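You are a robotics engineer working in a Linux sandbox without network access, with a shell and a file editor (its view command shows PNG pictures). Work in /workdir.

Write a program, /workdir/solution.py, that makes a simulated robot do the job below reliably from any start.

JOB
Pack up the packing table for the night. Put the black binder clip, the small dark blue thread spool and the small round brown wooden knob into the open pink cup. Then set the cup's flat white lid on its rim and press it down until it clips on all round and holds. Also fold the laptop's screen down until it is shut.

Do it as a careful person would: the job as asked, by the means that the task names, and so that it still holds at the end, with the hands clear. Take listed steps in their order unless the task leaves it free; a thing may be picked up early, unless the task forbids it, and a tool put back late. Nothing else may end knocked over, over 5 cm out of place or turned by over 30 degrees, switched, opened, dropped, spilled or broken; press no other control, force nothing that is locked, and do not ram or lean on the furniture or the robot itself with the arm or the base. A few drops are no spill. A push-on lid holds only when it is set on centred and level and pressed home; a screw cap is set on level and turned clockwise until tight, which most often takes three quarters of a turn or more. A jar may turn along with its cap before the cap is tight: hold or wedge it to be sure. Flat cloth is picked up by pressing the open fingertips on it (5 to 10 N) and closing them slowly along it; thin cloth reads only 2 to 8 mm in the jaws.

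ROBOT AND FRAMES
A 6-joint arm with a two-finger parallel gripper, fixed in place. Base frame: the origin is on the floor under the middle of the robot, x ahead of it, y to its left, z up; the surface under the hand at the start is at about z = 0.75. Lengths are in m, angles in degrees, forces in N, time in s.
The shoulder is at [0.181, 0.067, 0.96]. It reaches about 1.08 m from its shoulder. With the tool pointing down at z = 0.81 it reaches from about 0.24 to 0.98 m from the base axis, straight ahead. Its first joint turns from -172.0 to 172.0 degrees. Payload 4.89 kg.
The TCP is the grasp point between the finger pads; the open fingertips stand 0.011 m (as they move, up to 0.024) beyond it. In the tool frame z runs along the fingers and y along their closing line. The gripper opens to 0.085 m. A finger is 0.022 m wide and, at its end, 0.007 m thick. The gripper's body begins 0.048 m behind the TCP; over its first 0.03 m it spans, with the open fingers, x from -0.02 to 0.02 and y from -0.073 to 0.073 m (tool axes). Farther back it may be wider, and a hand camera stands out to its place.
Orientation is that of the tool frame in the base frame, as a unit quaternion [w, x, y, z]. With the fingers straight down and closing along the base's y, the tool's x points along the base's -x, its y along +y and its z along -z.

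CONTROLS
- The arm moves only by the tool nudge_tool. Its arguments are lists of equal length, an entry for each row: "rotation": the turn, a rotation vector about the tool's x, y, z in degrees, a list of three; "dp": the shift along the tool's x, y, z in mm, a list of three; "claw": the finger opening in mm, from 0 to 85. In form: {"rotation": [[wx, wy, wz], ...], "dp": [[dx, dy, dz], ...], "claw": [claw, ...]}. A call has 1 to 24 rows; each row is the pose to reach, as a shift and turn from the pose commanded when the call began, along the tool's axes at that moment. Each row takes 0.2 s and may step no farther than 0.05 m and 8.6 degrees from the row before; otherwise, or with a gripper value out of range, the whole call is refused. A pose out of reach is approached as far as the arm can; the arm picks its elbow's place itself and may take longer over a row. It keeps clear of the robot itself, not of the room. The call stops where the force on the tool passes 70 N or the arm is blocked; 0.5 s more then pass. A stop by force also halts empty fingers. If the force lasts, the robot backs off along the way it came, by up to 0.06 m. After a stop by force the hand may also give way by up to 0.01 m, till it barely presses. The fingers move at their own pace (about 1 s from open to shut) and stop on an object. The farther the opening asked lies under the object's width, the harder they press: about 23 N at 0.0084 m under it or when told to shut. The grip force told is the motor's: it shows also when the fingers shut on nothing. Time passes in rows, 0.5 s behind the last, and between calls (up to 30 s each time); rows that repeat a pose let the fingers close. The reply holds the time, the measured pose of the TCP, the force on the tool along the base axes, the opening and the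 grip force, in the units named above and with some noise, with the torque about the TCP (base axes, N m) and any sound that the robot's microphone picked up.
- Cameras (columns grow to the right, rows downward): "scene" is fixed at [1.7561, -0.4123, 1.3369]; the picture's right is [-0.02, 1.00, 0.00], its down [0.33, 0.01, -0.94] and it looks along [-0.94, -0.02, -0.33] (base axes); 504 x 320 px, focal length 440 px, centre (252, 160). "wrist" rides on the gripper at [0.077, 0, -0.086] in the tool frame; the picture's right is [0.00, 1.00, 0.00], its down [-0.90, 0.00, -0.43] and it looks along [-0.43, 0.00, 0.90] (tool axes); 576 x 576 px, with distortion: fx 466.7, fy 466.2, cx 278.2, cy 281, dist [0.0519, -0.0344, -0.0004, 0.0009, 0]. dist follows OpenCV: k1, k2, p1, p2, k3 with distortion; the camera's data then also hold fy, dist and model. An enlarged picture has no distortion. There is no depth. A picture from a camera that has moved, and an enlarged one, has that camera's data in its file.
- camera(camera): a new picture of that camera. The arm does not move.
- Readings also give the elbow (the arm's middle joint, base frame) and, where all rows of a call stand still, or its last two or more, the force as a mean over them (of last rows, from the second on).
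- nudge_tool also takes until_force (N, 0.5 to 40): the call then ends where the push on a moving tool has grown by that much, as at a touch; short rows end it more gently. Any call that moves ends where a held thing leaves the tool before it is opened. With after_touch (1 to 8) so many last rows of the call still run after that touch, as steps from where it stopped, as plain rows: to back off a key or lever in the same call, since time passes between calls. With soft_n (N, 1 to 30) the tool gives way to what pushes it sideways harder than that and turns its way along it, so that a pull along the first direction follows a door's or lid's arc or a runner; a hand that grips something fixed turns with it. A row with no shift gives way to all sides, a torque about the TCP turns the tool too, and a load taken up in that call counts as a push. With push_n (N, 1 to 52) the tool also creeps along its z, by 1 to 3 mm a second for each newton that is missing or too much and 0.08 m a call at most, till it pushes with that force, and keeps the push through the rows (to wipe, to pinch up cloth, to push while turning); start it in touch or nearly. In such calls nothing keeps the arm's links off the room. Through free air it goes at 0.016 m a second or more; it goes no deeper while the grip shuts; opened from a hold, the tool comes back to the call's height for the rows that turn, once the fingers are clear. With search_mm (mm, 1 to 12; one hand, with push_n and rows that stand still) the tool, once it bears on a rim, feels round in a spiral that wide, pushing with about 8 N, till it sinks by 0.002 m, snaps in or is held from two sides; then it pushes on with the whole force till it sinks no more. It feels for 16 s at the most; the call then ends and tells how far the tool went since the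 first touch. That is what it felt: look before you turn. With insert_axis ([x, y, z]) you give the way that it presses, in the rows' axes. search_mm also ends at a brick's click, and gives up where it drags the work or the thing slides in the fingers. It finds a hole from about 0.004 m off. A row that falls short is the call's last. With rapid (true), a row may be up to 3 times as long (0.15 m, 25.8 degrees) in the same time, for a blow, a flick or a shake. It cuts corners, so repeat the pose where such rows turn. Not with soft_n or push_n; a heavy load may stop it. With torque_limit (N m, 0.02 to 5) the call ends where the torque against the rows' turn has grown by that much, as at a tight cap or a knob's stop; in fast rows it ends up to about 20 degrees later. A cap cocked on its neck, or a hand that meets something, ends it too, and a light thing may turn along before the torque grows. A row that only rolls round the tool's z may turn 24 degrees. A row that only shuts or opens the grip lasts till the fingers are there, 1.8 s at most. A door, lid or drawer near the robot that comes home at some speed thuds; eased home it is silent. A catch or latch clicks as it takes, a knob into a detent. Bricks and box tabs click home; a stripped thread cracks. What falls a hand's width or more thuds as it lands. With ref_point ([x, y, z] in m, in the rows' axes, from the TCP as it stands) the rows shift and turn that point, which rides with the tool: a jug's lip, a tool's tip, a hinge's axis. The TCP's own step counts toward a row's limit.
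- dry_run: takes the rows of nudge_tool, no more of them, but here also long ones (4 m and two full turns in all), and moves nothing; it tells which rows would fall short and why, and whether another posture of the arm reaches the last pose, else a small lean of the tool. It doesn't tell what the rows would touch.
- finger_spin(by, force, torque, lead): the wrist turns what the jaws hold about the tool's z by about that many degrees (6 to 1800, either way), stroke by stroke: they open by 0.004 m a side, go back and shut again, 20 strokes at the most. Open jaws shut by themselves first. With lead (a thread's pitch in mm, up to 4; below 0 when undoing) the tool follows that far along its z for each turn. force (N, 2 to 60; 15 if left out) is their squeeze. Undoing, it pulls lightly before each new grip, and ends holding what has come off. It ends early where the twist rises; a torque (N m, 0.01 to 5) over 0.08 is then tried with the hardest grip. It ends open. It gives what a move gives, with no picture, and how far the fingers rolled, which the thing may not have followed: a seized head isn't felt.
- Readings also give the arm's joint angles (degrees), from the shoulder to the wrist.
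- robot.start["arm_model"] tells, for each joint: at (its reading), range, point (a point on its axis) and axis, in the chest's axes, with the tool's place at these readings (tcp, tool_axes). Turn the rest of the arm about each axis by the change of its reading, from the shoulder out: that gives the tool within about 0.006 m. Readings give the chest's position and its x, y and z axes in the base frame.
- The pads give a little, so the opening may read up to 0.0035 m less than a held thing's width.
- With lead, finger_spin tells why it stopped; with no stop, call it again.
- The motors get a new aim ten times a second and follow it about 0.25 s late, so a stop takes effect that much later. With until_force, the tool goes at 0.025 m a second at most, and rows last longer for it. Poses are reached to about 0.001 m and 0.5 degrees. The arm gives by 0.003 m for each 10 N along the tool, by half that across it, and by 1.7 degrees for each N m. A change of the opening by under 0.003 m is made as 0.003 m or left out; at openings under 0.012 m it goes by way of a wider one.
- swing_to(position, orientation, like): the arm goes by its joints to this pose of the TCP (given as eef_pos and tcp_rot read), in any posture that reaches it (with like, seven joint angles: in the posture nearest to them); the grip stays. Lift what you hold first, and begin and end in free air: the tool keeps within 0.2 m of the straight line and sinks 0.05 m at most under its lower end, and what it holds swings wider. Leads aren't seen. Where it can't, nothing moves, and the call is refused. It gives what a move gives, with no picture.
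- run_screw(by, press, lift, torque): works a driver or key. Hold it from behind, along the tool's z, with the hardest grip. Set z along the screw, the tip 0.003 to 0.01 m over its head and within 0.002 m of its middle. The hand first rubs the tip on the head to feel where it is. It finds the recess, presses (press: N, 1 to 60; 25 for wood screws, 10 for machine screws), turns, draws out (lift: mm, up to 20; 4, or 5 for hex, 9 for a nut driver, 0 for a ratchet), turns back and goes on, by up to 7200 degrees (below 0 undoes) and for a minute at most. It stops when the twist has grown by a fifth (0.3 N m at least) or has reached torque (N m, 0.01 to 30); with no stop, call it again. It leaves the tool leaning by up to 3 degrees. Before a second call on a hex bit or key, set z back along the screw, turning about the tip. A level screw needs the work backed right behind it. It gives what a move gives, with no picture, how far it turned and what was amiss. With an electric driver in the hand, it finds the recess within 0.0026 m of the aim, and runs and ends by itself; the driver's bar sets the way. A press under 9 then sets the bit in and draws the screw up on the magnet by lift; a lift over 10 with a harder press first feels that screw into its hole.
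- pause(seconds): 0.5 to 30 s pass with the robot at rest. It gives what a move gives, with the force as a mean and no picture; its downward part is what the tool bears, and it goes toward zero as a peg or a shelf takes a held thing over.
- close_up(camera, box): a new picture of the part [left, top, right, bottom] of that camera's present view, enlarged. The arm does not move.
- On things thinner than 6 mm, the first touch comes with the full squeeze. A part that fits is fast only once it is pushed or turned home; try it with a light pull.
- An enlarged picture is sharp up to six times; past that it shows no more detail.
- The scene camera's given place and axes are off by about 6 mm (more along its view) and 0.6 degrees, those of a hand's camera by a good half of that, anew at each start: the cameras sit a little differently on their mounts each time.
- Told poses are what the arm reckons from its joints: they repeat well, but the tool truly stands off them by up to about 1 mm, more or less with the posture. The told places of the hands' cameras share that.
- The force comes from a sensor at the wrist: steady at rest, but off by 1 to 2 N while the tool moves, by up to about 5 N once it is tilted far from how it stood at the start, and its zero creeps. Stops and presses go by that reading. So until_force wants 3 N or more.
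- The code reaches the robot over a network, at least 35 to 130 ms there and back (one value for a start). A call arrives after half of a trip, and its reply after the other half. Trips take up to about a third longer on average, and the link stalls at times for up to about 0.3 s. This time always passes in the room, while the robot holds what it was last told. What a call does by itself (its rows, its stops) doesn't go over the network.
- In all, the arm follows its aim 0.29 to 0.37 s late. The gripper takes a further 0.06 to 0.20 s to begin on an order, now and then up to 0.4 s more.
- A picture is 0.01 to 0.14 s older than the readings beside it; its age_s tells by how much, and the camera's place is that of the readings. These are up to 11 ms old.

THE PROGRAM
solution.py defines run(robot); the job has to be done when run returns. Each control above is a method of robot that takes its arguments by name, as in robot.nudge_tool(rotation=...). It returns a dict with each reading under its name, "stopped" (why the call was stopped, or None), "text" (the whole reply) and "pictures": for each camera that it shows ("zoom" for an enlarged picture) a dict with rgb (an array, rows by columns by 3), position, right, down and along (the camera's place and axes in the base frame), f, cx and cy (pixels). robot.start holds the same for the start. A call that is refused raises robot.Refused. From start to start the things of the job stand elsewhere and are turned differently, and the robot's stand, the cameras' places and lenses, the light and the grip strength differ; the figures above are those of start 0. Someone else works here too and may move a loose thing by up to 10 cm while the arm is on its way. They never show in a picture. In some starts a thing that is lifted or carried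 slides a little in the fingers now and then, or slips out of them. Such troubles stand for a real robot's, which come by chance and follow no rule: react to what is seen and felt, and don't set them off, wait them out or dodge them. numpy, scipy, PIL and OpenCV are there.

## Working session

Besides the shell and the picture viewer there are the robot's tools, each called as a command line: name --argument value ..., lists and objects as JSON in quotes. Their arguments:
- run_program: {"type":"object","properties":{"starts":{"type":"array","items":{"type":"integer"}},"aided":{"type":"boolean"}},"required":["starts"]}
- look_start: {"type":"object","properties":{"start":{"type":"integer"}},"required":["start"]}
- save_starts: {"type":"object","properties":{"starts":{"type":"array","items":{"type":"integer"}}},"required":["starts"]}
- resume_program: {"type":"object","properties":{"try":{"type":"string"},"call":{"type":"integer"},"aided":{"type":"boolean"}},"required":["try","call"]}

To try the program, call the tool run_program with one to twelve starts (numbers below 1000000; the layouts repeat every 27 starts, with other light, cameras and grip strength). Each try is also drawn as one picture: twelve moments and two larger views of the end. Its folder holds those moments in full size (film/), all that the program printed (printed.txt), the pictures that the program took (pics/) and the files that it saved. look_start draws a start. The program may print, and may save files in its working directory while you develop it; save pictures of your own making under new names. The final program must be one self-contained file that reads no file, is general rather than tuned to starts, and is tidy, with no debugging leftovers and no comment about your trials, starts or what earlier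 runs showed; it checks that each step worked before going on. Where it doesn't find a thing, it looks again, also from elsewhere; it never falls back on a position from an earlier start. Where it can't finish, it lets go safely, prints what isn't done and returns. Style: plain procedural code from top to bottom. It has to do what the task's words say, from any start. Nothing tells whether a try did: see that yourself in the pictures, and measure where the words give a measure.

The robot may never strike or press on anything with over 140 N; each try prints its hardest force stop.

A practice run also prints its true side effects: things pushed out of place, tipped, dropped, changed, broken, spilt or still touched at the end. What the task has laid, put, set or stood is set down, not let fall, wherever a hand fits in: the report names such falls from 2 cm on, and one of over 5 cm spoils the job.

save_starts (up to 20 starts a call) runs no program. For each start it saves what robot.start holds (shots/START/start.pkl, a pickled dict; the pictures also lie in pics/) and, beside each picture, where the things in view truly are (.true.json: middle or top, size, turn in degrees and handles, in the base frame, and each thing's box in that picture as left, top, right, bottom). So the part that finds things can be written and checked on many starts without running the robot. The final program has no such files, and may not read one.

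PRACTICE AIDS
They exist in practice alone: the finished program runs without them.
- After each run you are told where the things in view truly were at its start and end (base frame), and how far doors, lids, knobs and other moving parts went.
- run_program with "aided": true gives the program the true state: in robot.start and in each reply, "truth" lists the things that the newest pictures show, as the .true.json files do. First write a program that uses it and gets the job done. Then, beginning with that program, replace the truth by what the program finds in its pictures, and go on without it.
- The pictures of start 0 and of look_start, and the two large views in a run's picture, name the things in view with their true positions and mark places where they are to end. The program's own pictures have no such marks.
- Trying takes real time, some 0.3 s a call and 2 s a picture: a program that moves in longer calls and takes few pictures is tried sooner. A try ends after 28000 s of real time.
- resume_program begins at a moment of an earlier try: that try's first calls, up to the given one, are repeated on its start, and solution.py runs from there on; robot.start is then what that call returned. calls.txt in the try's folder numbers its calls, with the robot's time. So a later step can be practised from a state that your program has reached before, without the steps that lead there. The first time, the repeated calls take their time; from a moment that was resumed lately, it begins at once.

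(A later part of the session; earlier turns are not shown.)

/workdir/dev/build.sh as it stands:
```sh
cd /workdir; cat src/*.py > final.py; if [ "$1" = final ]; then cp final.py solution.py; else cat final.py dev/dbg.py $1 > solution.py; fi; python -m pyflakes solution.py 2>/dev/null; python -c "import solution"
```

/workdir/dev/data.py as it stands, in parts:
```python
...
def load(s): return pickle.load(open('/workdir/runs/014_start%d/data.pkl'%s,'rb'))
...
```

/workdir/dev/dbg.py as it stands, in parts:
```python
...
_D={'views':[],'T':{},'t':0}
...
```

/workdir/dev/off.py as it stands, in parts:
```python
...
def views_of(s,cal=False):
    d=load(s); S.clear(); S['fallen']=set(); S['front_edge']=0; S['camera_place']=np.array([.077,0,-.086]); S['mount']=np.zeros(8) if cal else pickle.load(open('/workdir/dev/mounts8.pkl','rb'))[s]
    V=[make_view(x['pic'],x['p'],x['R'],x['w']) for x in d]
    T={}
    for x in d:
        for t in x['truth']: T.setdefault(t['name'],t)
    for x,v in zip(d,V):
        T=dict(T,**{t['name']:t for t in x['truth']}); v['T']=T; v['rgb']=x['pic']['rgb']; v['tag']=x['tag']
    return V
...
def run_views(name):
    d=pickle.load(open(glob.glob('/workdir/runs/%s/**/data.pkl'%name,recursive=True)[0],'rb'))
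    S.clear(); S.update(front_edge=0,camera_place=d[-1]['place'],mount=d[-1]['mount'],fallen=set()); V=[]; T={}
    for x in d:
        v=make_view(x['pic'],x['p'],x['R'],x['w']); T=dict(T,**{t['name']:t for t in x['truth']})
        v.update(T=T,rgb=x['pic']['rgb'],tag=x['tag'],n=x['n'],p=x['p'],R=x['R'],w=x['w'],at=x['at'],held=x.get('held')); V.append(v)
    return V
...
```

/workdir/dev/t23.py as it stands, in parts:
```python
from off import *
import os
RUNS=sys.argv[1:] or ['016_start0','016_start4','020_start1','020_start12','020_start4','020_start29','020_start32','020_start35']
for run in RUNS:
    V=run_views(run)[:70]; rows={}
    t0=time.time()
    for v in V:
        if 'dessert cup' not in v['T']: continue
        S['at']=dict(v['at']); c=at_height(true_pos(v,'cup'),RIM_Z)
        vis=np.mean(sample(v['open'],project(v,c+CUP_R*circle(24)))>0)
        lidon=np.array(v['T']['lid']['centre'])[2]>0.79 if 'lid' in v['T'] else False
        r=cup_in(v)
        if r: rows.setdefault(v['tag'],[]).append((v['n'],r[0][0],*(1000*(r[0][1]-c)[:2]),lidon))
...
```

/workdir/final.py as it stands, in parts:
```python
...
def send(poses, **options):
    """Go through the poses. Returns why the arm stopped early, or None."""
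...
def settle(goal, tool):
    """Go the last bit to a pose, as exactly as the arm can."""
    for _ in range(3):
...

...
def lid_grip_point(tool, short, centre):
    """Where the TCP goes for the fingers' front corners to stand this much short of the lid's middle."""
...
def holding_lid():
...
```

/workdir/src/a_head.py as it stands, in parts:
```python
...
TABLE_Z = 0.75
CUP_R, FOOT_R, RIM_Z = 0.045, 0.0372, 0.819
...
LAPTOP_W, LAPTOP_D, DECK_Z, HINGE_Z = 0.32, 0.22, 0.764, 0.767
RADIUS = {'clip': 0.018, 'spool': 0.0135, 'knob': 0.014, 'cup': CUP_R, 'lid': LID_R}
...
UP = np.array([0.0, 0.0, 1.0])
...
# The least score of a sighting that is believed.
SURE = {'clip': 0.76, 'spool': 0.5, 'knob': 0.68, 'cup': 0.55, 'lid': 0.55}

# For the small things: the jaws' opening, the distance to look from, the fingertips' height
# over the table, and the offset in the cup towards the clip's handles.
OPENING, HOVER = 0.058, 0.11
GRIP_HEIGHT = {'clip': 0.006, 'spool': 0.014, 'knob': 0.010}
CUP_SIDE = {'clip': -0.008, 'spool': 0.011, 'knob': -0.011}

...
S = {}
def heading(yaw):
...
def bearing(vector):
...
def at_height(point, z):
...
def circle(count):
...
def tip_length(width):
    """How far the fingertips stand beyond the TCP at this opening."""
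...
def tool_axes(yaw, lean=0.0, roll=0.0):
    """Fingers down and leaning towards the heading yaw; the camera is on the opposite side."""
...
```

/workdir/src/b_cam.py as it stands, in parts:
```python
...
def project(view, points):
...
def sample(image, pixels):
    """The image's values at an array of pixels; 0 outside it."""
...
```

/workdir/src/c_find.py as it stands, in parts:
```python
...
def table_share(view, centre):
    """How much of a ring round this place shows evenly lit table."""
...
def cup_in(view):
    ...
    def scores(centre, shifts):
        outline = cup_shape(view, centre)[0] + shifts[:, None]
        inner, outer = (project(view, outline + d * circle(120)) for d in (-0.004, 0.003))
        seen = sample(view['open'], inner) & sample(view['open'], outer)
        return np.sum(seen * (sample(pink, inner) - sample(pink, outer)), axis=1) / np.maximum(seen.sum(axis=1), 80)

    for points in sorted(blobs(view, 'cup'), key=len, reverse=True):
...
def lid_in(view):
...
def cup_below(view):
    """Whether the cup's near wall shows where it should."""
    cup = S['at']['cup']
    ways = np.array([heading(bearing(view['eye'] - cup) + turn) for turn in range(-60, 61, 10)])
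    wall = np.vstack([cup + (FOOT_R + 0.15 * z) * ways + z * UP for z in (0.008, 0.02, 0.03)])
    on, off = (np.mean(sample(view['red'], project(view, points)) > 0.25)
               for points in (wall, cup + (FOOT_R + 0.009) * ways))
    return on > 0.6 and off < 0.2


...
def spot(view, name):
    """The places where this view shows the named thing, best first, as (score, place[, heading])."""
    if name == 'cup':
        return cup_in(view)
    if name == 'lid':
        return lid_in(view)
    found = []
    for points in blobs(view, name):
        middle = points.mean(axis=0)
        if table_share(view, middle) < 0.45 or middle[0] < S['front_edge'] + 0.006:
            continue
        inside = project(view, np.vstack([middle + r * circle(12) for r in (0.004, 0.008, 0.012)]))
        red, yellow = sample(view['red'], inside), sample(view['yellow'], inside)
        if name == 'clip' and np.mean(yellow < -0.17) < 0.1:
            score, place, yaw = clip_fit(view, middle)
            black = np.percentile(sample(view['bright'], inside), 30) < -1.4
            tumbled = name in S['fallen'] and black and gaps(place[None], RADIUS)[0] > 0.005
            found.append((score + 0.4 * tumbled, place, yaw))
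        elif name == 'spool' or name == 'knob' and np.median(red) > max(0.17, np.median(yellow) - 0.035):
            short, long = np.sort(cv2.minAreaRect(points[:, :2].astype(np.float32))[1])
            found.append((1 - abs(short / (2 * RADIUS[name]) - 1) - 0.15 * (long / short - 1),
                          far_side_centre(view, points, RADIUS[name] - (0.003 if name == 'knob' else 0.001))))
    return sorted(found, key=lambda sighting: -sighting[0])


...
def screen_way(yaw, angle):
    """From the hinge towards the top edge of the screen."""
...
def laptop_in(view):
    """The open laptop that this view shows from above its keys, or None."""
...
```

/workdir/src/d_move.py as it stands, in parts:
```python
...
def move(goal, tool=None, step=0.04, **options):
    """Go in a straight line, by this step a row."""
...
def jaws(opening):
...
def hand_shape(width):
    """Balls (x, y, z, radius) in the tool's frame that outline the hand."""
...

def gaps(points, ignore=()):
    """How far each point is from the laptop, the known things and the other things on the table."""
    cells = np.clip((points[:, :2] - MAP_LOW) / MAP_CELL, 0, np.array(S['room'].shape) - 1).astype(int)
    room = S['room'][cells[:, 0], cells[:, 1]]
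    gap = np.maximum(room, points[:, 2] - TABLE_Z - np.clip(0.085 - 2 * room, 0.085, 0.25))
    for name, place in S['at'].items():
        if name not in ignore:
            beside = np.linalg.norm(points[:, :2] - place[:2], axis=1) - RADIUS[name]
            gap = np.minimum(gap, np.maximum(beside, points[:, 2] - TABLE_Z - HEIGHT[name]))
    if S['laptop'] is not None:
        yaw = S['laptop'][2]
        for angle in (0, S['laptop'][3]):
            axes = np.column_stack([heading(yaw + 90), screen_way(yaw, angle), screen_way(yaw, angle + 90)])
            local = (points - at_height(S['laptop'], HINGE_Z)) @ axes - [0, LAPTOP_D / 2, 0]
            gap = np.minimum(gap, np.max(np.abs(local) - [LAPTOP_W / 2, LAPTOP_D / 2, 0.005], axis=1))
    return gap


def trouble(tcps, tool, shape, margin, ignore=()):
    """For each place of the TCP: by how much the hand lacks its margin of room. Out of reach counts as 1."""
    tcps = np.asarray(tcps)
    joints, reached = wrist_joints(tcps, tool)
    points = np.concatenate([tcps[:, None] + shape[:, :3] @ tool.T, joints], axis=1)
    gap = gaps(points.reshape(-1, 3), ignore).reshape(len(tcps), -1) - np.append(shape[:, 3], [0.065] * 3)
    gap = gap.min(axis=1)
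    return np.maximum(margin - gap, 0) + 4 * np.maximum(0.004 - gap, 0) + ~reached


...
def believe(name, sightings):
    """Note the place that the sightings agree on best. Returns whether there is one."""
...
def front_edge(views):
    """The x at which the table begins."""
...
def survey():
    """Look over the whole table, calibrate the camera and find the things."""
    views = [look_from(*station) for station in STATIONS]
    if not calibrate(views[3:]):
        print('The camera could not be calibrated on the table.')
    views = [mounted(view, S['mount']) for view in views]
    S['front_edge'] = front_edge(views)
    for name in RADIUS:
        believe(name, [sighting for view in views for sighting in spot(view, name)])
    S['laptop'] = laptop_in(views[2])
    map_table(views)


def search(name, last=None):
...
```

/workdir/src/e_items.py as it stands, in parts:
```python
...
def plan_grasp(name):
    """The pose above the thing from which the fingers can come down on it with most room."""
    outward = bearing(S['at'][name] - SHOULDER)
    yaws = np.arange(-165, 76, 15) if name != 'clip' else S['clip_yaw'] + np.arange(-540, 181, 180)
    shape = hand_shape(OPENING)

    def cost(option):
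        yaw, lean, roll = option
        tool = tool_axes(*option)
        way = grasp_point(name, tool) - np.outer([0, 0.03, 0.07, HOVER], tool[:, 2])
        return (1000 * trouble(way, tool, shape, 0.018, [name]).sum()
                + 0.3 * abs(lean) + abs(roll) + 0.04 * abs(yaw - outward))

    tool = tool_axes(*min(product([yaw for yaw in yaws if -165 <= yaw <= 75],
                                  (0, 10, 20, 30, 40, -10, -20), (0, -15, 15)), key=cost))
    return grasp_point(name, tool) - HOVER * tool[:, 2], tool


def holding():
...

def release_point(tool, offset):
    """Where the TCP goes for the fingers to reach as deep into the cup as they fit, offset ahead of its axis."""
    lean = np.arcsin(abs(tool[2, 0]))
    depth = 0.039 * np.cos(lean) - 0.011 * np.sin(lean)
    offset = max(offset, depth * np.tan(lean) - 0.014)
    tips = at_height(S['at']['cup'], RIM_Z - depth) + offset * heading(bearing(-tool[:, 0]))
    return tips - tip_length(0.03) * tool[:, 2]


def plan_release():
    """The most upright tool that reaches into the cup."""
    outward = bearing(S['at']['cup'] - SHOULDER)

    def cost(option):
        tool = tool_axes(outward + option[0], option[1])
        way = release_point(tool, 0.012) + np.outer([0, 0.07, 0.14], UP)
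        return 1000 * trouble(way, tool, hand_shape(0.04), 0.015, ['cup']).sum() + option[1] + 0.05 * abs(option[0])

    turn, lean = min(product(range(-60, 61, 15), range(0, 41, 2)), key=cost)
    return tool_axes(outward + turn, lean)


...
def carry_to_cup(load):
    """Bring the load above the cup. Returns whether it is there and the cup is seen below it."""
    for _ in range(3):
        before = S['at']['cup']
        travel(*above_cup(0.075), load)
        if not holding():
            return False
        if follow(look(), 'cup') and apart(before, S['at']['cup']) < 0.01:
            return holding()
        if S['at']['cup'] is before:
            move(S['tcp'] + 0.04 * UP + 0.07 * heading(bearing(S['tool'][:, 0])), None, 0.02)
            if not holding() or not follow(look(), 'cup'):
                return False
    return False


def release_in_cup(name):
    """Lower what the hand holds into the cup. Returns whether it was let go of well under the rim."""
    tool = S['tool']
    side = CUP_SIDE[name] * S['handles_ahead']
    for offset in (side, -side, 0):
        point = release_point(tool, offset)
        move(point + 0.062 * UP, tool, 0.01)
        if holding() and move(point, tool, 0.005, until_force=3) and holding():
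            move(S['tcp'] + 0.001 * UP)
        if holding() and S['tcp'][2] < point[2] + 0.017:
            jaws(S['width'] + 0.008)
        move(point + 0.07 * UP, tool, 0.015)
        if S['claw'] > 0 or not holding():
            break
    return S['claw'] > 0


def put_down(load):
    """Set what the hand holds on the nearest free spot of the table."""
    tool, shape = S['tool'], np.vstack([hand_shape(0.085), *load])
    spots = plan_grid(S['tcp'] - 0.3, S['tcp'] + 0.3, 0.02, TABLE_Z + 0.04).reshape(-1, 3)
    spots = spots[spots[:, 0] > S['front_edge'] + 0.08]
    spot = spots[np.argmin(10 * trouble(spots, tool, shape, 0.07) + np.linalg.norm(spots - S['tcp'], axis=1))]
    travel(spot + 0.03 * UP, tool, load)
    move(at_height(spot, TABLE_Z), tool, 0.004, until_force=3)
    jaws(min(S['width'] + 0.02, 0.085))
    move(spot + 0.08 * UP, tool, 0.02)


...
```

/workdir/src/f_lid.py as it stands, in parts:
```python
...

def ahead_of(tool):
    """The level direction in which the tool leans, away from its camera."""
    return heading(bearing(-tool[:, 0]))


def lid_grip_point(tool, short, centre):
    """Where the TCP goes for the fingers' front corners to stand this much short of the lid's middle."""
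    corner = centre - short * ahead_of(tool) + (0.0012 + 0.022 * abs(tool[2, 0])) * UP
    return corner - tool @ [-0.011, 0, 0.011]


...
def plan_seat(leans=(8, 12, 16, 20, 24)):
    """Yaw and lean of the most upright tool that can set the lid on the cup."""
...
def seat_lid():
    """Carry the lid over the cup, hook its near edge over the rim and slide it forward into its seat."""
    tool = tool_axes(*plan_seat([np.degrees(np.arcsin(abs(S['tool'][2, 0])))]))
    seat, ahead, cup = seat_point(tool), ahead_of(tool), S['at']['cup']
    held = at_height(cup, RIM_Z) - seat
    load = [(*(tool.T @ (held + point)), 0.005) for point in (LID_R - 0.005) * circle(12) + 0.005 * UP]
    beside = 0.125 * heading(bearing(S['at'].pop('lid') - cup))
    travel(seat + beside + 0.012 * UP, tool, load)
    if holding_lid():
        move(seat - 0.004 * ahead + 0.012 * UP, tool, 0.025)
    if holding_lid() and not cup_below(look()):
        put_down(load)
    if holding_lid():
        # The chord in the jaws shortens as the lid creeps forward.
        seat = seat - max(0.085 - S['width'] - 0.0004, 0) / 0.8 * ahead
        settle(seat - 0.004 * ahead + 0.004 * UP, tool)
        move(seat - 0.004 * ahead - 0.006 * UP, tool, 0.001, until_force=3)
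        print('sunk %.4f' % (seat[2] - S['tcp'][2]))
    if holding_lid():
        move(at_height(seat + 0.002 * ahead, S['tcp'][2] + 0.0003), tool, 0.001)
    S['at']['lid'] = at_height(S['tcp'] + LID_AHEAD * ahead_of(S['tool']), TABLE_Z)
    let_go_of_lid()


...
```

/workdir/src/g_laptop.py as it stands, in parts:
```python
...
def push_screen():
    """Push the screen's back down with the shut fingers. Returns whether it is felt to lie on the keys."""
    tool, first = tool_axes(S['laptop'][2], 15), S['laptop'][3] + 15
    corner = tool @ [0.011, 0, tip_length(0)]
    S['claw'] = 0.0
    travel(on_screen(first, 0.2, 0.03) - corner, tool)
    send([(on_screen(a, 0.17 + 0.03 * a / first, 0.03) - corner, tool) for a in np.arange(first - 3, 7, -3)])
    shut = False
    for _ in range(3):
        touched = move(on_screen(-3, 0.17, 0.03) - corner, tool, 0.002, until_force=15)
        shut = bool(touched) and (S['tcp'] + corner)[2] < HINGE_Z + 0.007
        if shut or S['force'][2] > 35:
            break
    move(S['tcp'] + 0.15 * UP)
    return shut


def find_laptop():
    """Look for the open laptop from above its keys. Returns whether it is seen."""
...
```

```bash
cd /workdir && python - <<'E'
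p='/workdir/src/c_find.py'; s=open(p).read()
s=s.replace('''        inner, outer = (project(view, outline + d * circle(120)) for d in (-0.004, 0.003))
        seen = sample(view['open'], inner) & sample(view['open'], outer)
        return np.sum(seen * (sample(pink, inner) - sample(pink, outer)), axis=1) / np.maximum(seen.sum(axis=1), 80)
''','''        deep, inner, outer = (project(view, outline + d * circle(120)) for d in (-0.009, -0.003, 0.003))
        seen = sample(view['open'], inner) & sample(view['open'], outer)
        contrast = np.maximum(sample(pink, inner), 0.8 * sample(pink, deep)) - sample(pink, outer)
        return np.sum(seen * contrast, axis=1) / np.maximum(seen.sum(axis=1), 70)
''')
s=s.replace('''    wall = np.vstack([cup + (FOOT_R + 0.15 * z) * ways + z * UP for z in (0.008, 0.02, 0.03)])
    on, off = (np.mean(sample(view['red'], project(view, points)) > 0.25)
               for points in (wall, cup + (FOOT_R + 0.009) * ways))
''','''    wall = np.vstack([cup + (FOOT_R + 0.1 * z) * ways + z * UP for z in (0.005, 0.015, 0.025)])
    on, off = (np.mean(sample(view['red'], project(view, points)) > 0.25)
               for points in (wall, cup + (FOOT_R + 0.005) * ways))
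''').replace("return on > 0.6 and off < 0.2","return on > 0.45 and off < 0.2")
s=s.replace('''        if table_share(view, middle) < 0.45 or middle[0] < S['front_edge'] + 0.006:
            continue
''','''        alone, on_laptop = table_share(view, middle), laptop_gaps(np.linspace(middle, view['eye'], 80)).min() < 0.004
        if alone < 0.45 or on_laptop or middle[0] < S['front_edge'] + 0.006:
            continue
''')
s=s.replace("tumbled = name in S['fallen'] and black and gaps(place[None], RADIUS)[0] > 0.005","tumbled = name in S['fallen'] and black and alone > 0.6 and gaps(place[None], RADIUS)[0] > 0.005")
open(p,'w').write(s)

p='/workdir/src/d_move.py'; s=open(p).read()
a=s.index("    if S['laptop'] is not None:\n        yaw = S['laptop'][2]"); b=s.index("def trouble")
s=s[:a]+"    return np.minimum(gap, laptop_gaps(points))\n\n\n"+s[b:]
s=s.replace('''def gaps(points, ignore=()):''','''def laptop_gaps(points):
    """How far each point is from the laptop's base and screen."""
    gap = np.ones(len(points))
    for angle in () if S['laptop'] is None else (0, S['laptop'][3]):
        yaw = S['laptop'][2]
        axes = np.column_stack([heading(yaw + 90), screen_way(yaw, angle), screen_way(yaw, angle + 90)])
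        local = (points - at_height(S['laptop'], HINGE_Z)) @ axes - [0, LAPTOP_D / 2, 0]
        gap = np.minimum(gap, np.max(np.abs(local) - [LAPTOP_W / 2, LAPTOP_D / 2, 0.005], axis=1))
    return gap


def gaps(points, ignore=()):''')
s=s.replace('''    S['front_edge'] = front_edge(views)
    for name in RADIUS:
        believe(name, [sighting for view in views for sighting in spot(view, name)])
    S['laptop'] = laptop_in(views[2])
''','''    S['front_edge'] = front_edge(views)
    S['laptop'] = laptop_in(views[2])
    if S['laptop'] is None:
        find_laptop()
    for name in RADIUS:
        believe(name, [sighting for view in views for sighting in spot(view, name)])
''')
open(p,'w').write(s)

p='/workdir/src/a_head.py'; s=open(p).read()
s=s.replace("'cup': 0.55, 'lid'","'cup': 0.5, 'lid'")
s=s.replace('''# over the table, and the offset in the cup towards the clip's handles.''','''# over the table, and the spots to try in the cup, ahead of its axis (the clip's: towards its handles).''')
s=s.replace("CUP_SIDE = {'clip': -0.008, 'spool': 0.011, 'knob': -0.011}","CUP_SPOTS = {'clip': (-0.008, -0.016, 0.004), 'spool': (0.013, -0.013, 0.0), 'knob': (-0.013, 0.013, 0.0)}")
open(p,'w').write(s)

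p='/workdir/src/e_items.py'; s=open(p).read()
s=s.replace('''    shape = hand_shape(OPENING)

    def cost(option):
        yaw, lean, roll = option''','''    shape = hand_shape(OPENING)
    # The clip is taken with the lean that the hand needs at the cup, so that it lands flat there.
    best_lean = lean_of(plan_release()) if name == 'clip' else 0

    def cost(option):
        yaw, lean, roll = option''').replace("0.3 * abs(lean) + abs(roll)","0.3 * abs(lean - best_lean) + abs(roll)")
a=s.index('def release_point'); b=s.index('def plan_release')
s=s[:a]+'''def release_point(tool, offset, depth=1.0):
    """Where the TCP goes for the fingertips to be this deep in the cup and this far ahead, as far as they fit."""
    lean = np.radians(lean_of(tool))
    depth = min(depth, 0.039 * np.cos(lean) - 0.011 * np.sin(lean))
    offset = max(offset, depth * np.tan(lean) - 0.016)
    return at_height(S['at']['cup'], RIM_Z - depth) + offset * ahead_of(tool) - tip_length(0.03) * tool[:, 2]


'''+s[b:]
s=s.replace('''            move(S['tcp'] + 0.04 * UP + 0.07 * heading(bearing(S['tool'][:, 0])), None, 0.02)
''','''            move(S['tcp'] + 0.14 * UP - 0.03 * ahead_of(S['tool']), None, 0.02)
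''')
a=s.index('def release_in_cup'); b=s.index('def put_down')
s=s[:a]+'''def lower_into_cup(tool, offset, force, least):
    """Lower the load till it touches, let go if the fingertips are at least this deep, and come out.

    Returns how deep they came.
    """
    top = release_point(tool, offset, -0.022)
    move(top, tool, 0.01)
    if holding() and move(release_point(tool, offset), tool, 0.004, until_force=force) and holding():
        move(S['tcp'] + 0.001 * UP)
    depth = top[2] - 0.022 - S['tcp'][2]
    if holding() and depth > least:
        jaws(S['width'] + 0.008)
    move(top + 0.008 * UP, tool, 0.012)
    return depth


def release_in_cup(name):
    """Find a spot in the cup where the thing lies under the rim. Returns whether it was let go of there."""
    tool, depths = S['tool'], {}
    for offset in np.multiply(CUP_SPOTS[name], S['handles_ahead'] if name == 'clip' else 1):
        if S['claw'] == 0 and holding():
            depths[offset] = lower_into_cup(tool, offset, 3, 0.017)
    if S['claw'] == 0 and holding() and name != 'clip':
        # The things inside stand in the way everywhere: ease them aside where they are lowest.
        lower_into_cup(tool, max(depths, key=depths.get), 7, 0.004)
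    return S['claw'] > 0


'''+s[b:]
open(p,'w').write(s)

p='/workdir/src/f_lid.py'; s=open(p).read()
a=s.index('def ahead_of'); b=s.index('def lid_grip_point')
blk=s[a:b]; s=s[:a]+s[b:]
s=s.replace("plan_seat([np.degrees(np.arcsin(abs(S['tool'][2, 0])))])","plan_seat([lean_of(S['tool'])])")
open(p,'w').write(s)
p='/workdir/src/a_head.py'; s=open(p).read()
s=s.rstrip('\n')+'\n\n\n'+blk+'''def lean_of(tool):
    return np.degrees(np.arcsin(abs(tool[2, 0])))


'''
open(p,'w').write(s)

p='/workdir/src/g_laptop.py'; s=open(p).read()
s=s.replace("tool, 0.002, until_force=15)","tool, 0.001, until_force=15)")
open(p,'w').write(s)
E
sed -i "s/S\['fallen'\]=set(); S\['front_edge'\]=0;/S['fallen']=set(); S['front_edge']=0; S['laptop']=None;/; s/mount=d\[-1\]\['mount'\],fallen=set())/mount=d[-1]['mount'],fallen=set(),laptop=None,room=np.ones((1,1)))/" dev/off.py
sh dev/build.sh; cd dev; python t23.py 020_start12 020_start32 020_start35 | cut -c5-; sed -n '84,135p' ../runs/020_start1/calls.txt | cut -c1-170 | head -5
cat > t25.py <<'E'
from off import *
V=run_views(sys.argv[1])
for v in V:
    if v['tag'] in('close_look','seat_lid','close_cup','search') and 'lid' in v['T'] and v['n']>int(sys.argv[2]):
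        t=v['T']['lid']; a=v['at'].get('lid'); r=lid_in(v)
        print(v['n'],v['tag'],t['centre'],t['yaw'],t['tilt'],'est',r and np.round(1000*(r[0][1]-t['centre'])[:2],1), 'yaw %.1f'%bearing(-v['R'][:,0]))
E
python t25.py 020_start1 80
```

```text
start12 survey 2 score min 0.95 med 0.96 err med [ 0.1 -0.1] max 0.3 @15 
start12 search 9 score min 0.90 med 0.91 err med [0.4 0.2] max 1.2 @37 
start12 carry_to_cup 12 score min 0.75 med 0.90 err med [ 0.5 -0. ] max 0.9 @131 
start12 close_look 3 score min 0.92 med 0.92 err med [0.5 0.1] max 0.7 @66 
start32 survey 5 score min 0.84 med 0.97 err med [-2.6  0.8] max 3.1 @12 
start32 carry_to_cup 2 score min 0.84 med 0.85 err med [-0.7  0.3] max 0.8 @53 
start32 close_look 4 score min 0.69 med 0.98 err med [-1.3  0.6] max 1.9 @64 
start32 close_cup 1 score min 0.98 med 0.98 err med [-1.5  1. ] max 1.8 @82 
start35 survey 5 score min 0.91 med 0.98 err med [-0.5  1.7] max 2.1 @15 
start35 carry_to_cup 3 score min 0.96 med 0.97 err med [0.4 1.2] max 1.4 @67 
start35 search 30 score min 0.96 med 0.98 err med [-0.2  1.7] max 2.5 @189 
start35 close_look 6 score min 0.97 med 0.97 err med [-0.2  1.4] max 1.9 @150 
84 153.2 s nudge_tool
85 153.3 s camera
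86 155.2 s nudge_tool
87 156.9 s nudge_tool
88 157.9 s nudge_tool
82 close_cup [0.42, -0.73, 0.755] 180.0 0 est [] yaw -59.5
85 close_look [0.42, -0.73, 0.755] 180.0 0 est [ 0.7 -0.5] yaw -56.6
98 close_look [0.426, -0.739, 0.755] 179.0 0 est [ 0.6 -1.2] yaw -55.9
111 close_look [0.433, -0.749, 0.755] 178.0 0 est [ 0.7 -0.1] yaw -49.0
124 close_look [0.439, -0.757, 0.755] 175.0 0 est [ 0.6 -0.9] yaw -86.1
136 seat_lid [0.531, -0.798, 0.834] -158.0 0 est [] yaw -59.8
147 close_cup [0.534, -0.804, 0.819] -158.0 0 est [] yaw -59.3
159 close_cup [0.534, -0.804, 0.818] -158.0 0 est [] yaw -59.5
```

```bash
cd /workdir && grep -A3 pick_lid runs/016_start1/printed.txt | head -5; cat > dev/x_lid.py <<'E'
def _lid():
    r=S['robot']._r.camera(camera='wrist'); L=[t for t in r['truth'] if t['name']=='lid']
    return L[0] if L else None
_note=note
def note(r):
    S['ff']=r['finger_force']; return _note(r)
def _trial(yaw0,lean,deep,claw,off=0,twist=0,dz=0):
    L=_lid(); c=at_height(L['centre'],TABLE_Z)
    yaw=yaw0+((L['yaw']+11.25-yaw0+11.25)%22.5-11.25)+twist
    tool=tool_axes(yaw,lean); c=c+off*heading(yaw+90)+dz*UP
    start=lid_grip_point(tool,0.03,c)
    S['claw']=85.0
    move(start+0.016*UP,tool,0.03); move(start+0.003*UP,tool,0.004); settle(start,tool)
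    move(lid_grip_point(tool,deep,c),tool,0.002)
    jaws(claw); w=[S['width']]; ff=S['ff']
    send([(S['tcp'],S['tool'])]*2); w.append(S['width'])
    p=S['tcp']
    if holding_lid(): move(p+0.02*UP,tool,0.01); w.append(S['width'])
    if holding_lid():
        q=lid_grip_point(tool,0.024,_D['home'])
        move(q+0.03*UP,tool,0.02); send([(S['tcp'],S['tool'])]*10); w.append(S['width'])
        M=_lid(); w.append(M['tilt'])
        move(q+0.001*UP,tool,0.01)
    ok=holding_lid()
    jaws(0.085); move(S['tcp']-0.012*ahead_of(tool),None,0.006); move(S['tcp']+0.07*UP,None,0.03)
    print('ok ' if ok else 'BAD','lean',lean,'deep',deep,'claw',claw,'off',off,'tw',twist,'dz',dz,'ff %.0f'%ff,w)
def _run(robot):
    S.clear()
    S.update(robot=robot, claw=85.0, mount=np.zeros(8), at={}, fallen=set(), laptop=None, room=np.ones((1, 1)), handles_ahead=1)
    note(robot.start)
    move(np.array([0.38,-0.66,1.1]),tool_axes(-56,8))
    _D['home']=at_height(_lid()['centre'],TABLE_Z)
    for a in [(8,0.019,0.077),(8,0.019,0.077),(8,0.019,0.077,0.001),(8,0.019,0.077,-0.001),(8,0.015,0.077),(8,0.019,0.082),(8,0.019,0.082),(8,0.019,0.077,0,3),(8,0.019,0.077,0,-3),(3,0.019,0.077),(3,0.019,0.077),(16,0.019,0.077),(8,0.019,0.077,0,0,0.002)]:
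        _trial(-56,*a)
E
sh dev/build.sh dev/x_lid.py
```

```text
  106 pick_lid True [-56, 8, 0] w 0.0848
sunk -0.0002709812507887266
touch 0.8269205347790864 1.0999999999999999
pressed 0.8261205347790864 43.1
```

run_program --starts '[1,30]' --aided true

```text
start 1: the program ran to its end; ended at 250 s after 191 calls; force stops 0; side effects: none; picture: runs/021_start1/film.png
truly, at the start (base frame, m): binder clip middle [0.504, -0.077, 0.758], turned -174.0 degrees; dessert cup middle [0.532, -0.802, 0.785], turned 97.0 degrees; thread spool middle [0.476, -0.469, 0.765], turned -106.0 degrees; drawer knob middle [0.324, -0.892, 0.762], turned 29.0 degrees; laptop lid middle [0.557, -0.487, 0.853], turned to 128.0 degrees (shut 0.0, open 135.0)
truly, at the end (base frame, m): binder clip middle [0.504, -0.077, 0.758], turned -174.0 degrees; dessert cup middle [0.532, -0.802, 0.785], turned 97.0 degrees; thread spool middle [0.476, -0.469, 0.765], turned -106.0 degrees; drawer knob middle [0.324, -0.892, 0.762], turned 29.0 degrees; laptop lid middle [0.557, -0.487, 0.853], turned to 128.0 degrees (shut 0.0, open 135.0); lid middle [0.419, -0.729, 0.755], turned -171.0 degrees; crumpled tissue middle [0.672, -0.785, 0.77], turned -160.0 degrees; bag of keys middle [0.4, -1.051, 0.79], turned 180.0 degrees; bits tray middle [0.4, -1.05, 0.775], turned -180.0 degrees; snack wrapper middle [0.69, -0.902, 0.775], turned -180.0 degrees; paper tray middle [0.63, -1.04, 0.787], turned -180.0 degrees; laptop middle [0.73, -0.45, 0.757], turned 102.0 degrees
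truly, parts that move: laptop lid turns from 0 (shut) to 135 (open) degrees: 128 at the start, 128 to 128 on the way, 128 at the end
ok  lean 8 deep 0.019 claw 0.077 off 0 tw 0 dz 0 ff 31 [0.0852, 0.0852, 0.0852, 0.0852, 1]
BAD lean 8 deep 0.019 claw 0.077 off 0 tw 0 dz 0 ff 2 [0.078, 0.078]
ok  lean 8 deep 0.019 claw 0.077 off 0.001 tw 0 dz 0 ff 31 [0.0852, 0.0852, 0.0852, 0.0852, 1]
BAD lean 8 deep 0.019 claw 0.077 off -0.001 tw 0 dz 0 ff 2 [0.078, 0.078]
ok  lean 8 deep 0.015 claw 0.077 off 0 tw 0 dz 0 ff 30 [0.0852, 0.0852, 0.0852, 0.0852, 0]
ok  lean 8 deep 0.019 claw 0.082 off 0 tw 0 dz 0 ff 1 [0.0828, 0.0828, 0.0824, 0.0824, 0]
ok  lean 8 deep 0.019 claw 0.082 off 0 tw 0 dz 0 ff 18 [0.0848, 0.0848, 0.0848, 0.0848, 1]
BAD lean 8 deep 0.019 claw 0.077 off 0 tw 3 dz 0 ff 1 [0.0776, 0.0776]
ok  lean 8 deep 0.019 claw 0.077 off 0 tw -3 dz 0 ff 31 [0.0852, 0.0852, 0.0852, 0.0852, 0]
BAD lean 3 deep 0.019 claw 0.077 off 0 tw 0 dz 0 ff 1 [0.0776, 0.0776]
BAD lean 3 deep 0.019 claw 0.077 off 0 tw 0 dz 0 ff 2 [0.0776, 0.0776]
ok  lean 16 deep 0.019 claw 0.077 off 0 tw 0 dz 0 ff 31 [0.0852, 0.0852, 0.0852, 0.0852, 1]
ok  lean 8 deep 0.019 claw 0.077 off 0 tw 0 dz 0.002 ff 30 [0.0852, 0.0852, 0.0852, 0.0852, 0]
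t 249.8 cpu 1 calls 169 pics 0

start 30: the program ran to its end; ended at 261 s after 221 calls; force stops 0; side effects: none; picture: runs/021_start30/film.png
truly, at the start (base frame, m): binder clip middle [0.334, -0.012, 0.758], turned 109.0 degrees; dessert cup middle [0.554, -0.788, 0.785], turned 178.0 degrees; thread spool middle [0.451, -0.464, 0.765], turned -95.0 degrees; laptop lid middle [0.557, -0.437, 0.853], turned to 128.0 degrees (shut 0.0, open 135.0); swing tag middle [0.65, -0.14, 0.75], turned -85.0 degrees; laptop middle [0.73, -0.4, 0.757], turned 102.0 degrees; swing tag middle [0.65, -0.078, 0.75], turned -91.0 degrees; tag punch lever middle [0.879, -0.07, 0.886], turned to -0.0 degrees (shut 0.0, open 48.0); swing tag middle [0.65, -0.016, 0.75], turned -92.0 degrees
truly, at the end (base frame, m): binder clip middle [0.334, -0.012, 0.758], turned 109.0 degrees; dessert cup middle [0.554, -0.788, 0.785], turned 178.0 degrees; thread spool middle [0.451, -0.464, 0.765], turned -95.0 degrees; drawer knob middle [0.407, -0.875, 0.762], turned 166.0 degrees; laptop lid middle [0.557, -0.437, 0.853], turned to 128.0 degrees (shut 0.0, open 135.0); lid middle [0.419, -0.68, 0.755], turned -178.0 degrees; crumpled tissue middle [0.672, -0.735, 0.77], turned -160.0 degrees; bag of keys middle [0.4, -1.001, 0.79], turned 180.0 degrees; bits tray middle [0.4, -1.0, 0.775], turned 180.0 degrees; snack wrapper middle [0.69, -0.853, 0.775], turned 180.0 degrees; laptop middle [0.73, -0.4, 0.757], turned 102.0 degrees; paper tray middle [0.63, -0.99, 0.787], turned 180.0 degrees
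truly, parts that move: laptop lid turns from 0 (shut) to 135 (open) degrees: 128 at the start, 128 to 128 on the way, 128 at the end; tag punch lever turns from 0 (shut) to 48 (open) degrees: -0 at the start, -0 to -0 on the way, -0 at the end
ok  lean 8 deep 0.019 claw 0.077 off 0 tw 0 dz 0 ff 32 [0.0853, 0.0853, 0.0853, 0.0853, 0]
ok  lean 8 deep 0.019 claw 0.077 off 0 tw 0 dz 0 ff 31 [0.0853, 0.0853, 0.0853, 0.0853, 1]
ok  lean 8 deep 0.019 claw 0.077 off 0.001 tw 0 dz 0 ff 32 [0.0853, 0.0853, 0.0853, 0.0853, 1]
ok  lean 8 deep 0.019 claw 0.077 off -0.001 tw 0 dz 0 ff 32 [0.0853, 0.0853, 0.0853, 0.0853, 0]
ok  lean 8 deep 0.015 claw 0.077 off 0 tw 0 dz 0 ff 32 [0.0853, 0.0853, 0.0853, 0.0853, 1]
ok  lean 8 deep 0.019 claw 0.082 off 0 tw 0 dz 0 ff 18 [0.0853, 0.0853, 0.0853, 0.0853, 1]
ok  lean 8 deep 0.019 claw 0.082 off 0 tw 0 dz 0 ff 19 [0.0853, 0.0848, 0.0848, 0.0848, 0]
ok  lean 8 deep 0.019 claw 0.077 off 0 tw 3 dz 0 ff 32 [0.0853, 0.0853, 0.0853, 0.0853, 1]
ok  lean 8 deep 0.019 claw 0.077 off 0 tw -3 dz 0 ff 31 [0.0853, 0.0853, 0.0853, 0.0853, 1]
ok  lean 3 deep 0.019 claw 0.077 off 0 tw 0 dz 0 ff 32 [0.0853, 0.0853, 0.0853, 0.0853, 0]
ok  lean 3 deep 0.019 claw 0.077 off 0 tw 0 dz 0 ff 32 [0.0853, 0.0853, 0.0853, 0.0853, 0]
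ok  lean 16 deep 0.019 claw 0.077 off 0 tw 0 dz 0 ff 30 [0.0853, 0.0853, 0.0853, 0.0853, 0]
ok  lean 8 deep 0.019 claw 0.077 off 0 tw 0 dz 0.002 ff 31 [0.0853, 0.0853, 0.0853, 0.0853, 0]
t 260.5 cpu 1 calls 194 pics 0
```

```bash
cd /workdir && cat > dev/x_lid.py <<'E'
def _lid():
    r=S['robot']._r.camera(camera='wrist'); L=[t for t in r['truth'] if t['name']=='lid']
    return L[0] if L else None
_note=note
def note(r):
    S['ff']=r['finger_force']; return _note(r)
def _trial(yaw0,lean,deep,claw,off=0,twist=0,dz=0):
    L=_lid(); c=at_height(L['centre'],TABLE_Z)
    if (c-_D['home'])@heading(-56)>0.03: yaw0=-160 if (c-_D['home'])@heading(-146)<0 else 50
    yaw=yaw0+((L['yaw']+11.25-yaw0+11.25)%22.5-11.25)+twist
    tool=tool_axes(yaw,lean); c=c+off*heading(yaw+90)+dz*UP
    start=lid_grip_point(tool,0.03,c)
    S['claw']=85.0
    move(start+0.01*UP,tool,0.03); settle(start,tool)
    move(lid_grip_point(tool,deep,c),tool,0.002)
    M=_lid(); rel=(yaw-M['yaw'])%22.5-11.25; d=np.array(M['centre'])-S['tcp']; w0=S['width']
    jaws(claw); w=S['width']; ff=S['ff']; ok=ff>10 and w>0.0835
    if ok:
        q=lid_grip_point(tool,0.024,_D['home']+dz*UP)
        move(q+0.004*UP,tool,0.02); ok=S['ff']>10
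    jaws(0.085); move(S['tcp']-0.02*ahead_of(tool)+0.05*UP,None,0.02)
    _D['views'].append(dict(ok=ok,yaw=round(yaw),lean=lean,deep=deep,claw=claw,off=off,tw=twist,dz=dz,rel=round(rel,1),ahead=round(1000*d@heading(yaw),1),side=round(1000*d@heading(yaw+90),1),w0=w0,w=w,ff=ff))
def _run(robot):
    S.clear()
    S.update(robot=robot, claw=85.0, mount=np.zeros(8), at={}, fallen=set(), laptop=None, room=np.ones((1, 1)), handles_ahead=1)
    note(robot.start)
    move(np.array([0.38,-0.66,1.1]),tool_axes(-56,8))
    _D['home']=at_height(_lid()['centre'],TABLE_Z)
    rng=np.random.default_rng(0)
    opts=list(product((8,16,24),(0.019,0.014),(0.077,0.0815),(0,),(-3,0,3),(0,0.002)))
    for k in rng.permutation(len(opts)): _trial(-56,*opts[k])
E
sh dev/build.sh dev/x_lid.py
```

```text
(no output)
```

run_program --starts '[1]' --aided true

```text
start 1: the program ran to its end; ended at 934 s after 734 calls; force stops 0; side effects: snack cup was pushed out of place; picture: runs/022_start1/film.png
truly, at the start (base frame, m): binder clip middle [0.504, -0.077, 0.758], turned -174.0 degrees; dessert cup middle [0.532, -0.802, 0.785], turned 97.0 degrees; thread spool middle [0.476, -0.469, 0.765], turned -106.0 degrees; drawer knob middle [0.324, -0.892, 0.762], turned 29.0 degrees; laptop lid middle [0.557, -0.487, 0.853], turned to 128.0 degrees (shut 0.0, open 135.0)
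truly, at the end (base frame, m): binder clip middle [0.504, -0.077, 0.758], turned -174.0 degrees; dessert cup middle [0.505, -0.898, 0.785], turned 70.0 degrees; thread spool middle [0.476, -0.469, 0.765], turned -106.0 degrees; drawer knob middle [0.324, -0.892, 0.762], turned 29.0 degrees; laptop lid middle [0.551, -0.466, 0.853], turned to 128.1 degrees (shut 0.0, open 135.0); lid middle [0.436, -0.752, 0.755], turned -179.0 degrees; crumpled tissue middle [0.672, -0.785, 0.77], turned -160.0 degrees; bag of keys middle [0.4, -1.051, 0.79], turned 180.0 degrees; bits tray middle [0.4, -1.05, 0.775], turned -180.0 degrees; snack wrapper middle [0.69, -0.902, 0.775], turned -180.0 degrees; paper tray middle [0.63, -1.04, 0.787], turned -180.0 degrees; laptop middle [0.726, -0.439, 0.757], turned 99.0 degrees; order pad middle [0.612, -1.085, 0.831], turned -180.0 degrees; order pad middle [0.642, -1.072, 0.806], turned -180.0 degrees
truly, parts that move: laptop lid turns from 0 (shut) to 135 (open) degrees: 128 at the start, 128 to 128.1 on the way, 128.1 at the end
  ! 48 None stopped in row 1: the held thing left th  [0.4139, -0.725, 0.7665] w 0.0828
  ! 61 None stopped in row 3: the arm was blocked (h  [0.4852, -0.7495, 0.7842] w 0.0852
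  ! 80 None stopped in row 1: the held thing left th  [0.4186, -0.7254, 0.7694] w 0.0844
  ! 113 None stopped in row 1: the held thing left th  [0.4043, -0.7063, 0.769] w 0.082
  ! 192 None stopped in row 1: the held thing left th  [0.4169, -0.7264, 0.7675] w 0.0844
  ! 206 None stopped in row 1: the held thing left th  [0.4709, -0.7522, 0.7706] w 0.0757
  ! 241 None stopped in row 1: the held thing left th  [0.3963, -0.7006, 0.7671] w 0.0772
  ! 358 None stopped in row 1: the held thing left th  [0.407, -0.7123, 0.7703] w 0.0824
  ! 380 None stopped in row 1: the held thing left th  [0.4183, -0.7267, 0.77] w 0.0768
  ! 388 None stopped in row 1: the held thing left th  [0.4204, -0.7846, 0.7722] w 0.0764
  ! 406 None stopped in row 1: the held thing left th  [0.4039, -0.7, 0.7718] w 0.0744
  ! 423 None stopped in row 1: the held thing left th  [0.4042, -0.7013, 0.7724] w 0.076
  ! 459 None stopped in row 1: the held thing left th  [0.3992, -0.698, 0.7698] w 0.0772
  ! 467 None stopped in row 1: the held thing left th  [0.4043, -0.7117, 0.7718] w 0.0736
  ! 475 None stopped in row 1: the held thing left th  [0.4103, -0.7149, 0.7709] w 0.0776
  ! 489 None stopped in row 1: the held thing left th  [0.4179, -0.723, 0.772] w 0.0736
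  ! 504 None stopped in row 1: the held thing left th  [0.4003, -0.7012, 0.7708] w 0.0747
  ! 547 None stopped in row 1: the held thing left th  [0.4015, -0.7052, 0.7673] w 0.0832
t 933.4 cpu 3 calls 589 pics 72
```

```bash
cd /workdir; cat > dev/t26.py <<'E'
import pickle,sys,numpy as np
for run in sys.argv[1:]:
    D=pickle.load(open('/workdir/runs/%s/data.pkl'%run,'rb'))
    print(run,len(D),np.mean([d['ok'] for d in D]))
    for k in D[0]:
        vals=sorted({d[k] for d in D})
        if 1<len(vals)<7 and k not in('ok','w','w0'): print(' ',k,[(v,'%d/%d'%(sum(d['ok'] for d in D if d[k]==v),sum(d[k]==v for d in D))) for v in vals])
    for k in ('rel','ahead','side'):
        print(' ',k,'ok',np.percentile([d[k] for d in D if d['ok']],[0,25,50,75,100]),'bad',sorted(float(d[k]) for d in D if not d['ok']))
E
python dev/t26.py 022_start1
```

```text
022_start1 72 0.375
  lean [(8, '17/24'), (16, '10/24'), (24, '0/24')]
  deep [(0.014, '15/36'), (0.019, '12/36')]
  claw [(0.077, '13/36'), (0.0815, '14/36')]
  tw [(-3, '10/24'), (0, '8/24'), (3, '9/24')]
  dz [(0, '15/36'), (0.002, '12/36')]
  rel ok [-3.  -2.5  0.   2.5  3. ] bad [-3.0, -3.0, -3.0, -3.0, -3.0, -3.0, -3.0, -3.0, -3.0, -3.0, -3.0, -3.0, -3.0, -2.0, -1.0, -1.0, -1.0, 0.0, 0.0, 0.0, 0.0, 0.0, 0.0, 0.0, 0.0, 0.0, 0.0, 0.0, 0.0, 1.0, 2.0, 2.0, 2.0, 3.0, 3.0, 3.0, 3.0, 3.0, 3.0, 3.0, 3.0, 3.0, 3.0, 3.0, 4.0]
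  ahead ok [34.7  35.1  35.5  35.85 39.8 ] bad [28.8, 28.9, 28.9, 29.5, 29.7, 30.0, 31.1, 31.3, 31.4, 31.6, 31.8, 32.1, 32.2, 32.2, 32.4, 32.8, 33.0, 33.0, 33.3, 33.4, 33.5, 33.6, 33.8, 33.8, 33.8, 33.8, 33.9, 34.0, 34.0, 34.0, 34.2, 34.3, 34.6, 34.7, 34.9, 34.9, 34.9, 35.4, 35.4, 35.5, 35.5, 35.9, 36.0, 36.2, 37.3]
  side ok [-3.6 -0.3  0.   0.3  0.9] bad [-1.0, -0.9, -0.7, -0.6, -0.5, -0.4, -0.4, -0.4, -0.3, -0.3, -0.2, -0.2, -0.2, -0.2, -0.1, -0.1, -0.1, -0.0, 0.0, 0.0, 0.0, -0.0, 0.1, 0.1, 0.1, 0.1, 0.1, 0.2, 0.3, 0.3, 0.3, 0.3, 0.3, 0.4, 0.4, 0.4, 0.5, 0.5, 0.6, 0.6, 0.7, 0.8, 0.8, 0.9, 1.1]
```

```bash
cd /workdir && python - <<'E'
import pickle
D=pickle.load(open('runs/022_start1/data.pkl','rb'))
for d in sorted(D,key=lambda d:(d['lean'],d['dz'],d['ok'])):
    if d['lean']<20: print(*['%s'%(d[k]) for k in d])
E
grep -h pick_lid runs/01[56]*/printed.txt runs/020*/printed.txt | cut -c1-50
```

```text
False -56 8 0.014 0.0815 0 0 0 0.0 34.9 0.1 0.0852 0.0816 0.9
False -53 8 0.014 0.077 0 3 0 3.0 35.4 0.1 0.0852 0.0776 1.2
False -54 8 0.019 0.0815 0 0 0 1.0 35.5 -0.0 0.0852 0.0816 1.2
False -51 8 0.019 0.0815 0 3 0 2.0 34.7 -0.4 0.0852 0.0816 0.3
False -53 8 0.019 0.077 0 0 0 0.0 35.9 0.5 0.0848 0.0772 1.3
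False -56 8 0.019 0.077 0 -3 0 -3.0 34.9 0.8 0.0852 0.078 1.7
False -58 8 0.019 0.0815 0 -3 0 -3.0 35.5 0.0 0.0852 0.0816 0.4
True -51 8 0.019 0.077 0 3 0 3.0 35.4 -0.3 0.0852 0.0848 31.4
True -55 8 0.014 0.0815 0 -3 0 -2.0 35.4 0.4 0.0852 0.0848 17.5
True -55 8 0.014 0.0815 0 3 0 3.0 35.7 -0.9 0.0852 0.0852 18.2
True -57 8 0.014 0.077 0 0 0 1.0 34.9 0.4 0.0852 0.0852 31.2
True -57 8 0.014 0.077 0 -3 0 -3.0 35.8 0.0 0.0852 0.0852 31.1
True -52 8 0.019 0.077 0 3 0.002 3.0 34.7 -0.3 0.0852 0.0852 29.8
True -56 8 0.014 0.0815 0 -3 0.002 -3.0 35.0 0.3 0.0852 0.0848 18.4
True -51 8 0.014 0.0815 0 3 0.002 2.0 35.7 -0.2 0.0852 0.0852 18.2
True 61 8 0.019 0.0815 0 3 0.002 3.0 35.3 -0.3 0.0852 0.0848 17.6
True -50 8 0.014 0.077 0 3 0.002 2.0 35.5 0.1 0.0852 0.0852 31.1
True -52 8 0.019 0.077 0 0 0.002 0.0 35.1 0.3 0.0852 0.0852 29.9
True -55 8 0.019 0.077 0 -3 0.002 -3.0 35.3 0.5 0.0852 0.0852 30.2
True -54 8 0.014 0.0815 0 0 0.002 0.0 34.7 -0.1 0.0852 0.0852 16.8
True -171 8 0.014 0.077 0 0 0.002 0.0 34.8 -0.3 0.0852 0.0852 30.7
True -58 8 0.019 0.0815 0 0 0.002 -1.0 35.1 0.1 0.0852 0.0852 18.2
True -56 8 0.014 0.077 0 -3 0.002 -3.0 35.4 0.9 0.0852 0.0852 30.1
True -57 8 0.019 0.0815 0 -3 0.002 -2.0 34.9 0.3 0.0852 0.0852 17.8
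False -50 16 0.019 0.077 0 3 0 3.0 36.0 0.3 0.0852 0.0848 20.5
False -57 16 0.014 0.077 0 0 0 0.0 36.2 0.1 0.0852 0.0848 20.5
True -169 16 0.019 0.0815 0 -3 0 -3.0 39.8 -3.6 0.0855 0.0852 12.3
True -54 16 0.014 0.0815 0 0 0 0.0 35.6 -0.1 0.0852 0.0852 20.0
True -50 16 0.019 0.0815 0 3 0 3.0 36.1 -0.9 0.0852 0.0852 20.0
True -55 16 0.014 0.0815 0 -3 0 -3.0 36.5 0.7 0.0852 0.0852 18.1
True -55 16 0.014 0.077 0 -3 0 -2.0 36.0 0.1 0.0852 0.0848 20.9
True -56 16 0.019 0.077 0 -3 0 -3.0 35.9 0.2 0.0852 0.0852 29.8
True -58 16 0.019 0.077 0 0 0 0.0 35.6 -0.2 0.0852 0.0852 29.9
True -58 16 0.019 0.0815 0 0 0 0.0 35.7 0.1 0.0852 0.0852 17.6
True -55 16 0.014 0.0815 0 3 0 3.0 36.0 -0.5 0.0852 0.0852 18.1
True -164 16 0.014 0.077 0 3 0 3.0 36.8 -0.7 0.0852 0.0848 29.9
False -53 16 0.019 0.0815 0 3 0.002 3.0 35.4 0.3 0.0852 0.0803 4.0
False -53 16 0.014 0.0815 0 0 0.002 0.0 32.1 -0.4 0.0855 0.0844 0.0
False -170 16 0.014 0.0815 0 -3 0.002 -3.0 33.0 -0.2 0.0855 0.0816 6.0
False -53 16 0.019 0.077 0 0 0.002 -1.0 33.8 -0.2 0.0852 0.0764 6.4
False -50 16 0.014 0.0815 0 3 0.002 3.0 31.3 -0.2 0.0852 0.0816 5.6
False -53 16 0.014 0.077 0 0 0.002 -1.0 29.7 0.0 0.0855 0.0764 0.9
False -61 16 0.014 0.077 0 -3 0.002 -3.0 31.1 0.1 0.0855 0.08 9.9
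False -61 16 0.019 0.077 0 -3 0.002 -3.0 33.6 -0.2 0.0852 0.076 1.4
False -58 16 0.019 0.0815 0 -3 0.002 -3.0 34.0 1.1 0.0852 0.0809 4.3
False -52 16 0.019 0.077 0 3 0.002 3.0 33.0 -0.3 0.0852 0.0751 6.5
False -52 16 0.014 0.077 0 3 0.002 3.0 32.4 0.3 0.0855 0.0764 8.7
False -55 16 0.019 0.0815 0 0 0.002 0.0 33.8 0.4 0.0852 0.0813 5.5
  106 pick_lid True [-56, 8, 0] w 0.0853
  106 pick_lid True [-56, 8, 0] w 0.0848
  106 pick_lid True [-79, 8, 0] w 0.0848
  ! 101 pick_lid stopped in row 3: the held thing 
  104 pick_lid False [-56, 12, 0] w 0.0849
  120 pick_lid True [-56, 12, 0] w 0.0849
  95 pick_lid False [-57, 8, 0] w 0.0852
  108 pick_lid False [-56, 8, 0] w 0.0852
  121 pick_lid False [-49, 8, 0] w 0.0852
  132 pick_lid True [-86, 8, 0] w 0.0852
  182 pick_lid True [-56, 8, 0] w 0.0853
  93 pick_lid True [-56, 8, 0] w 0.0851
```

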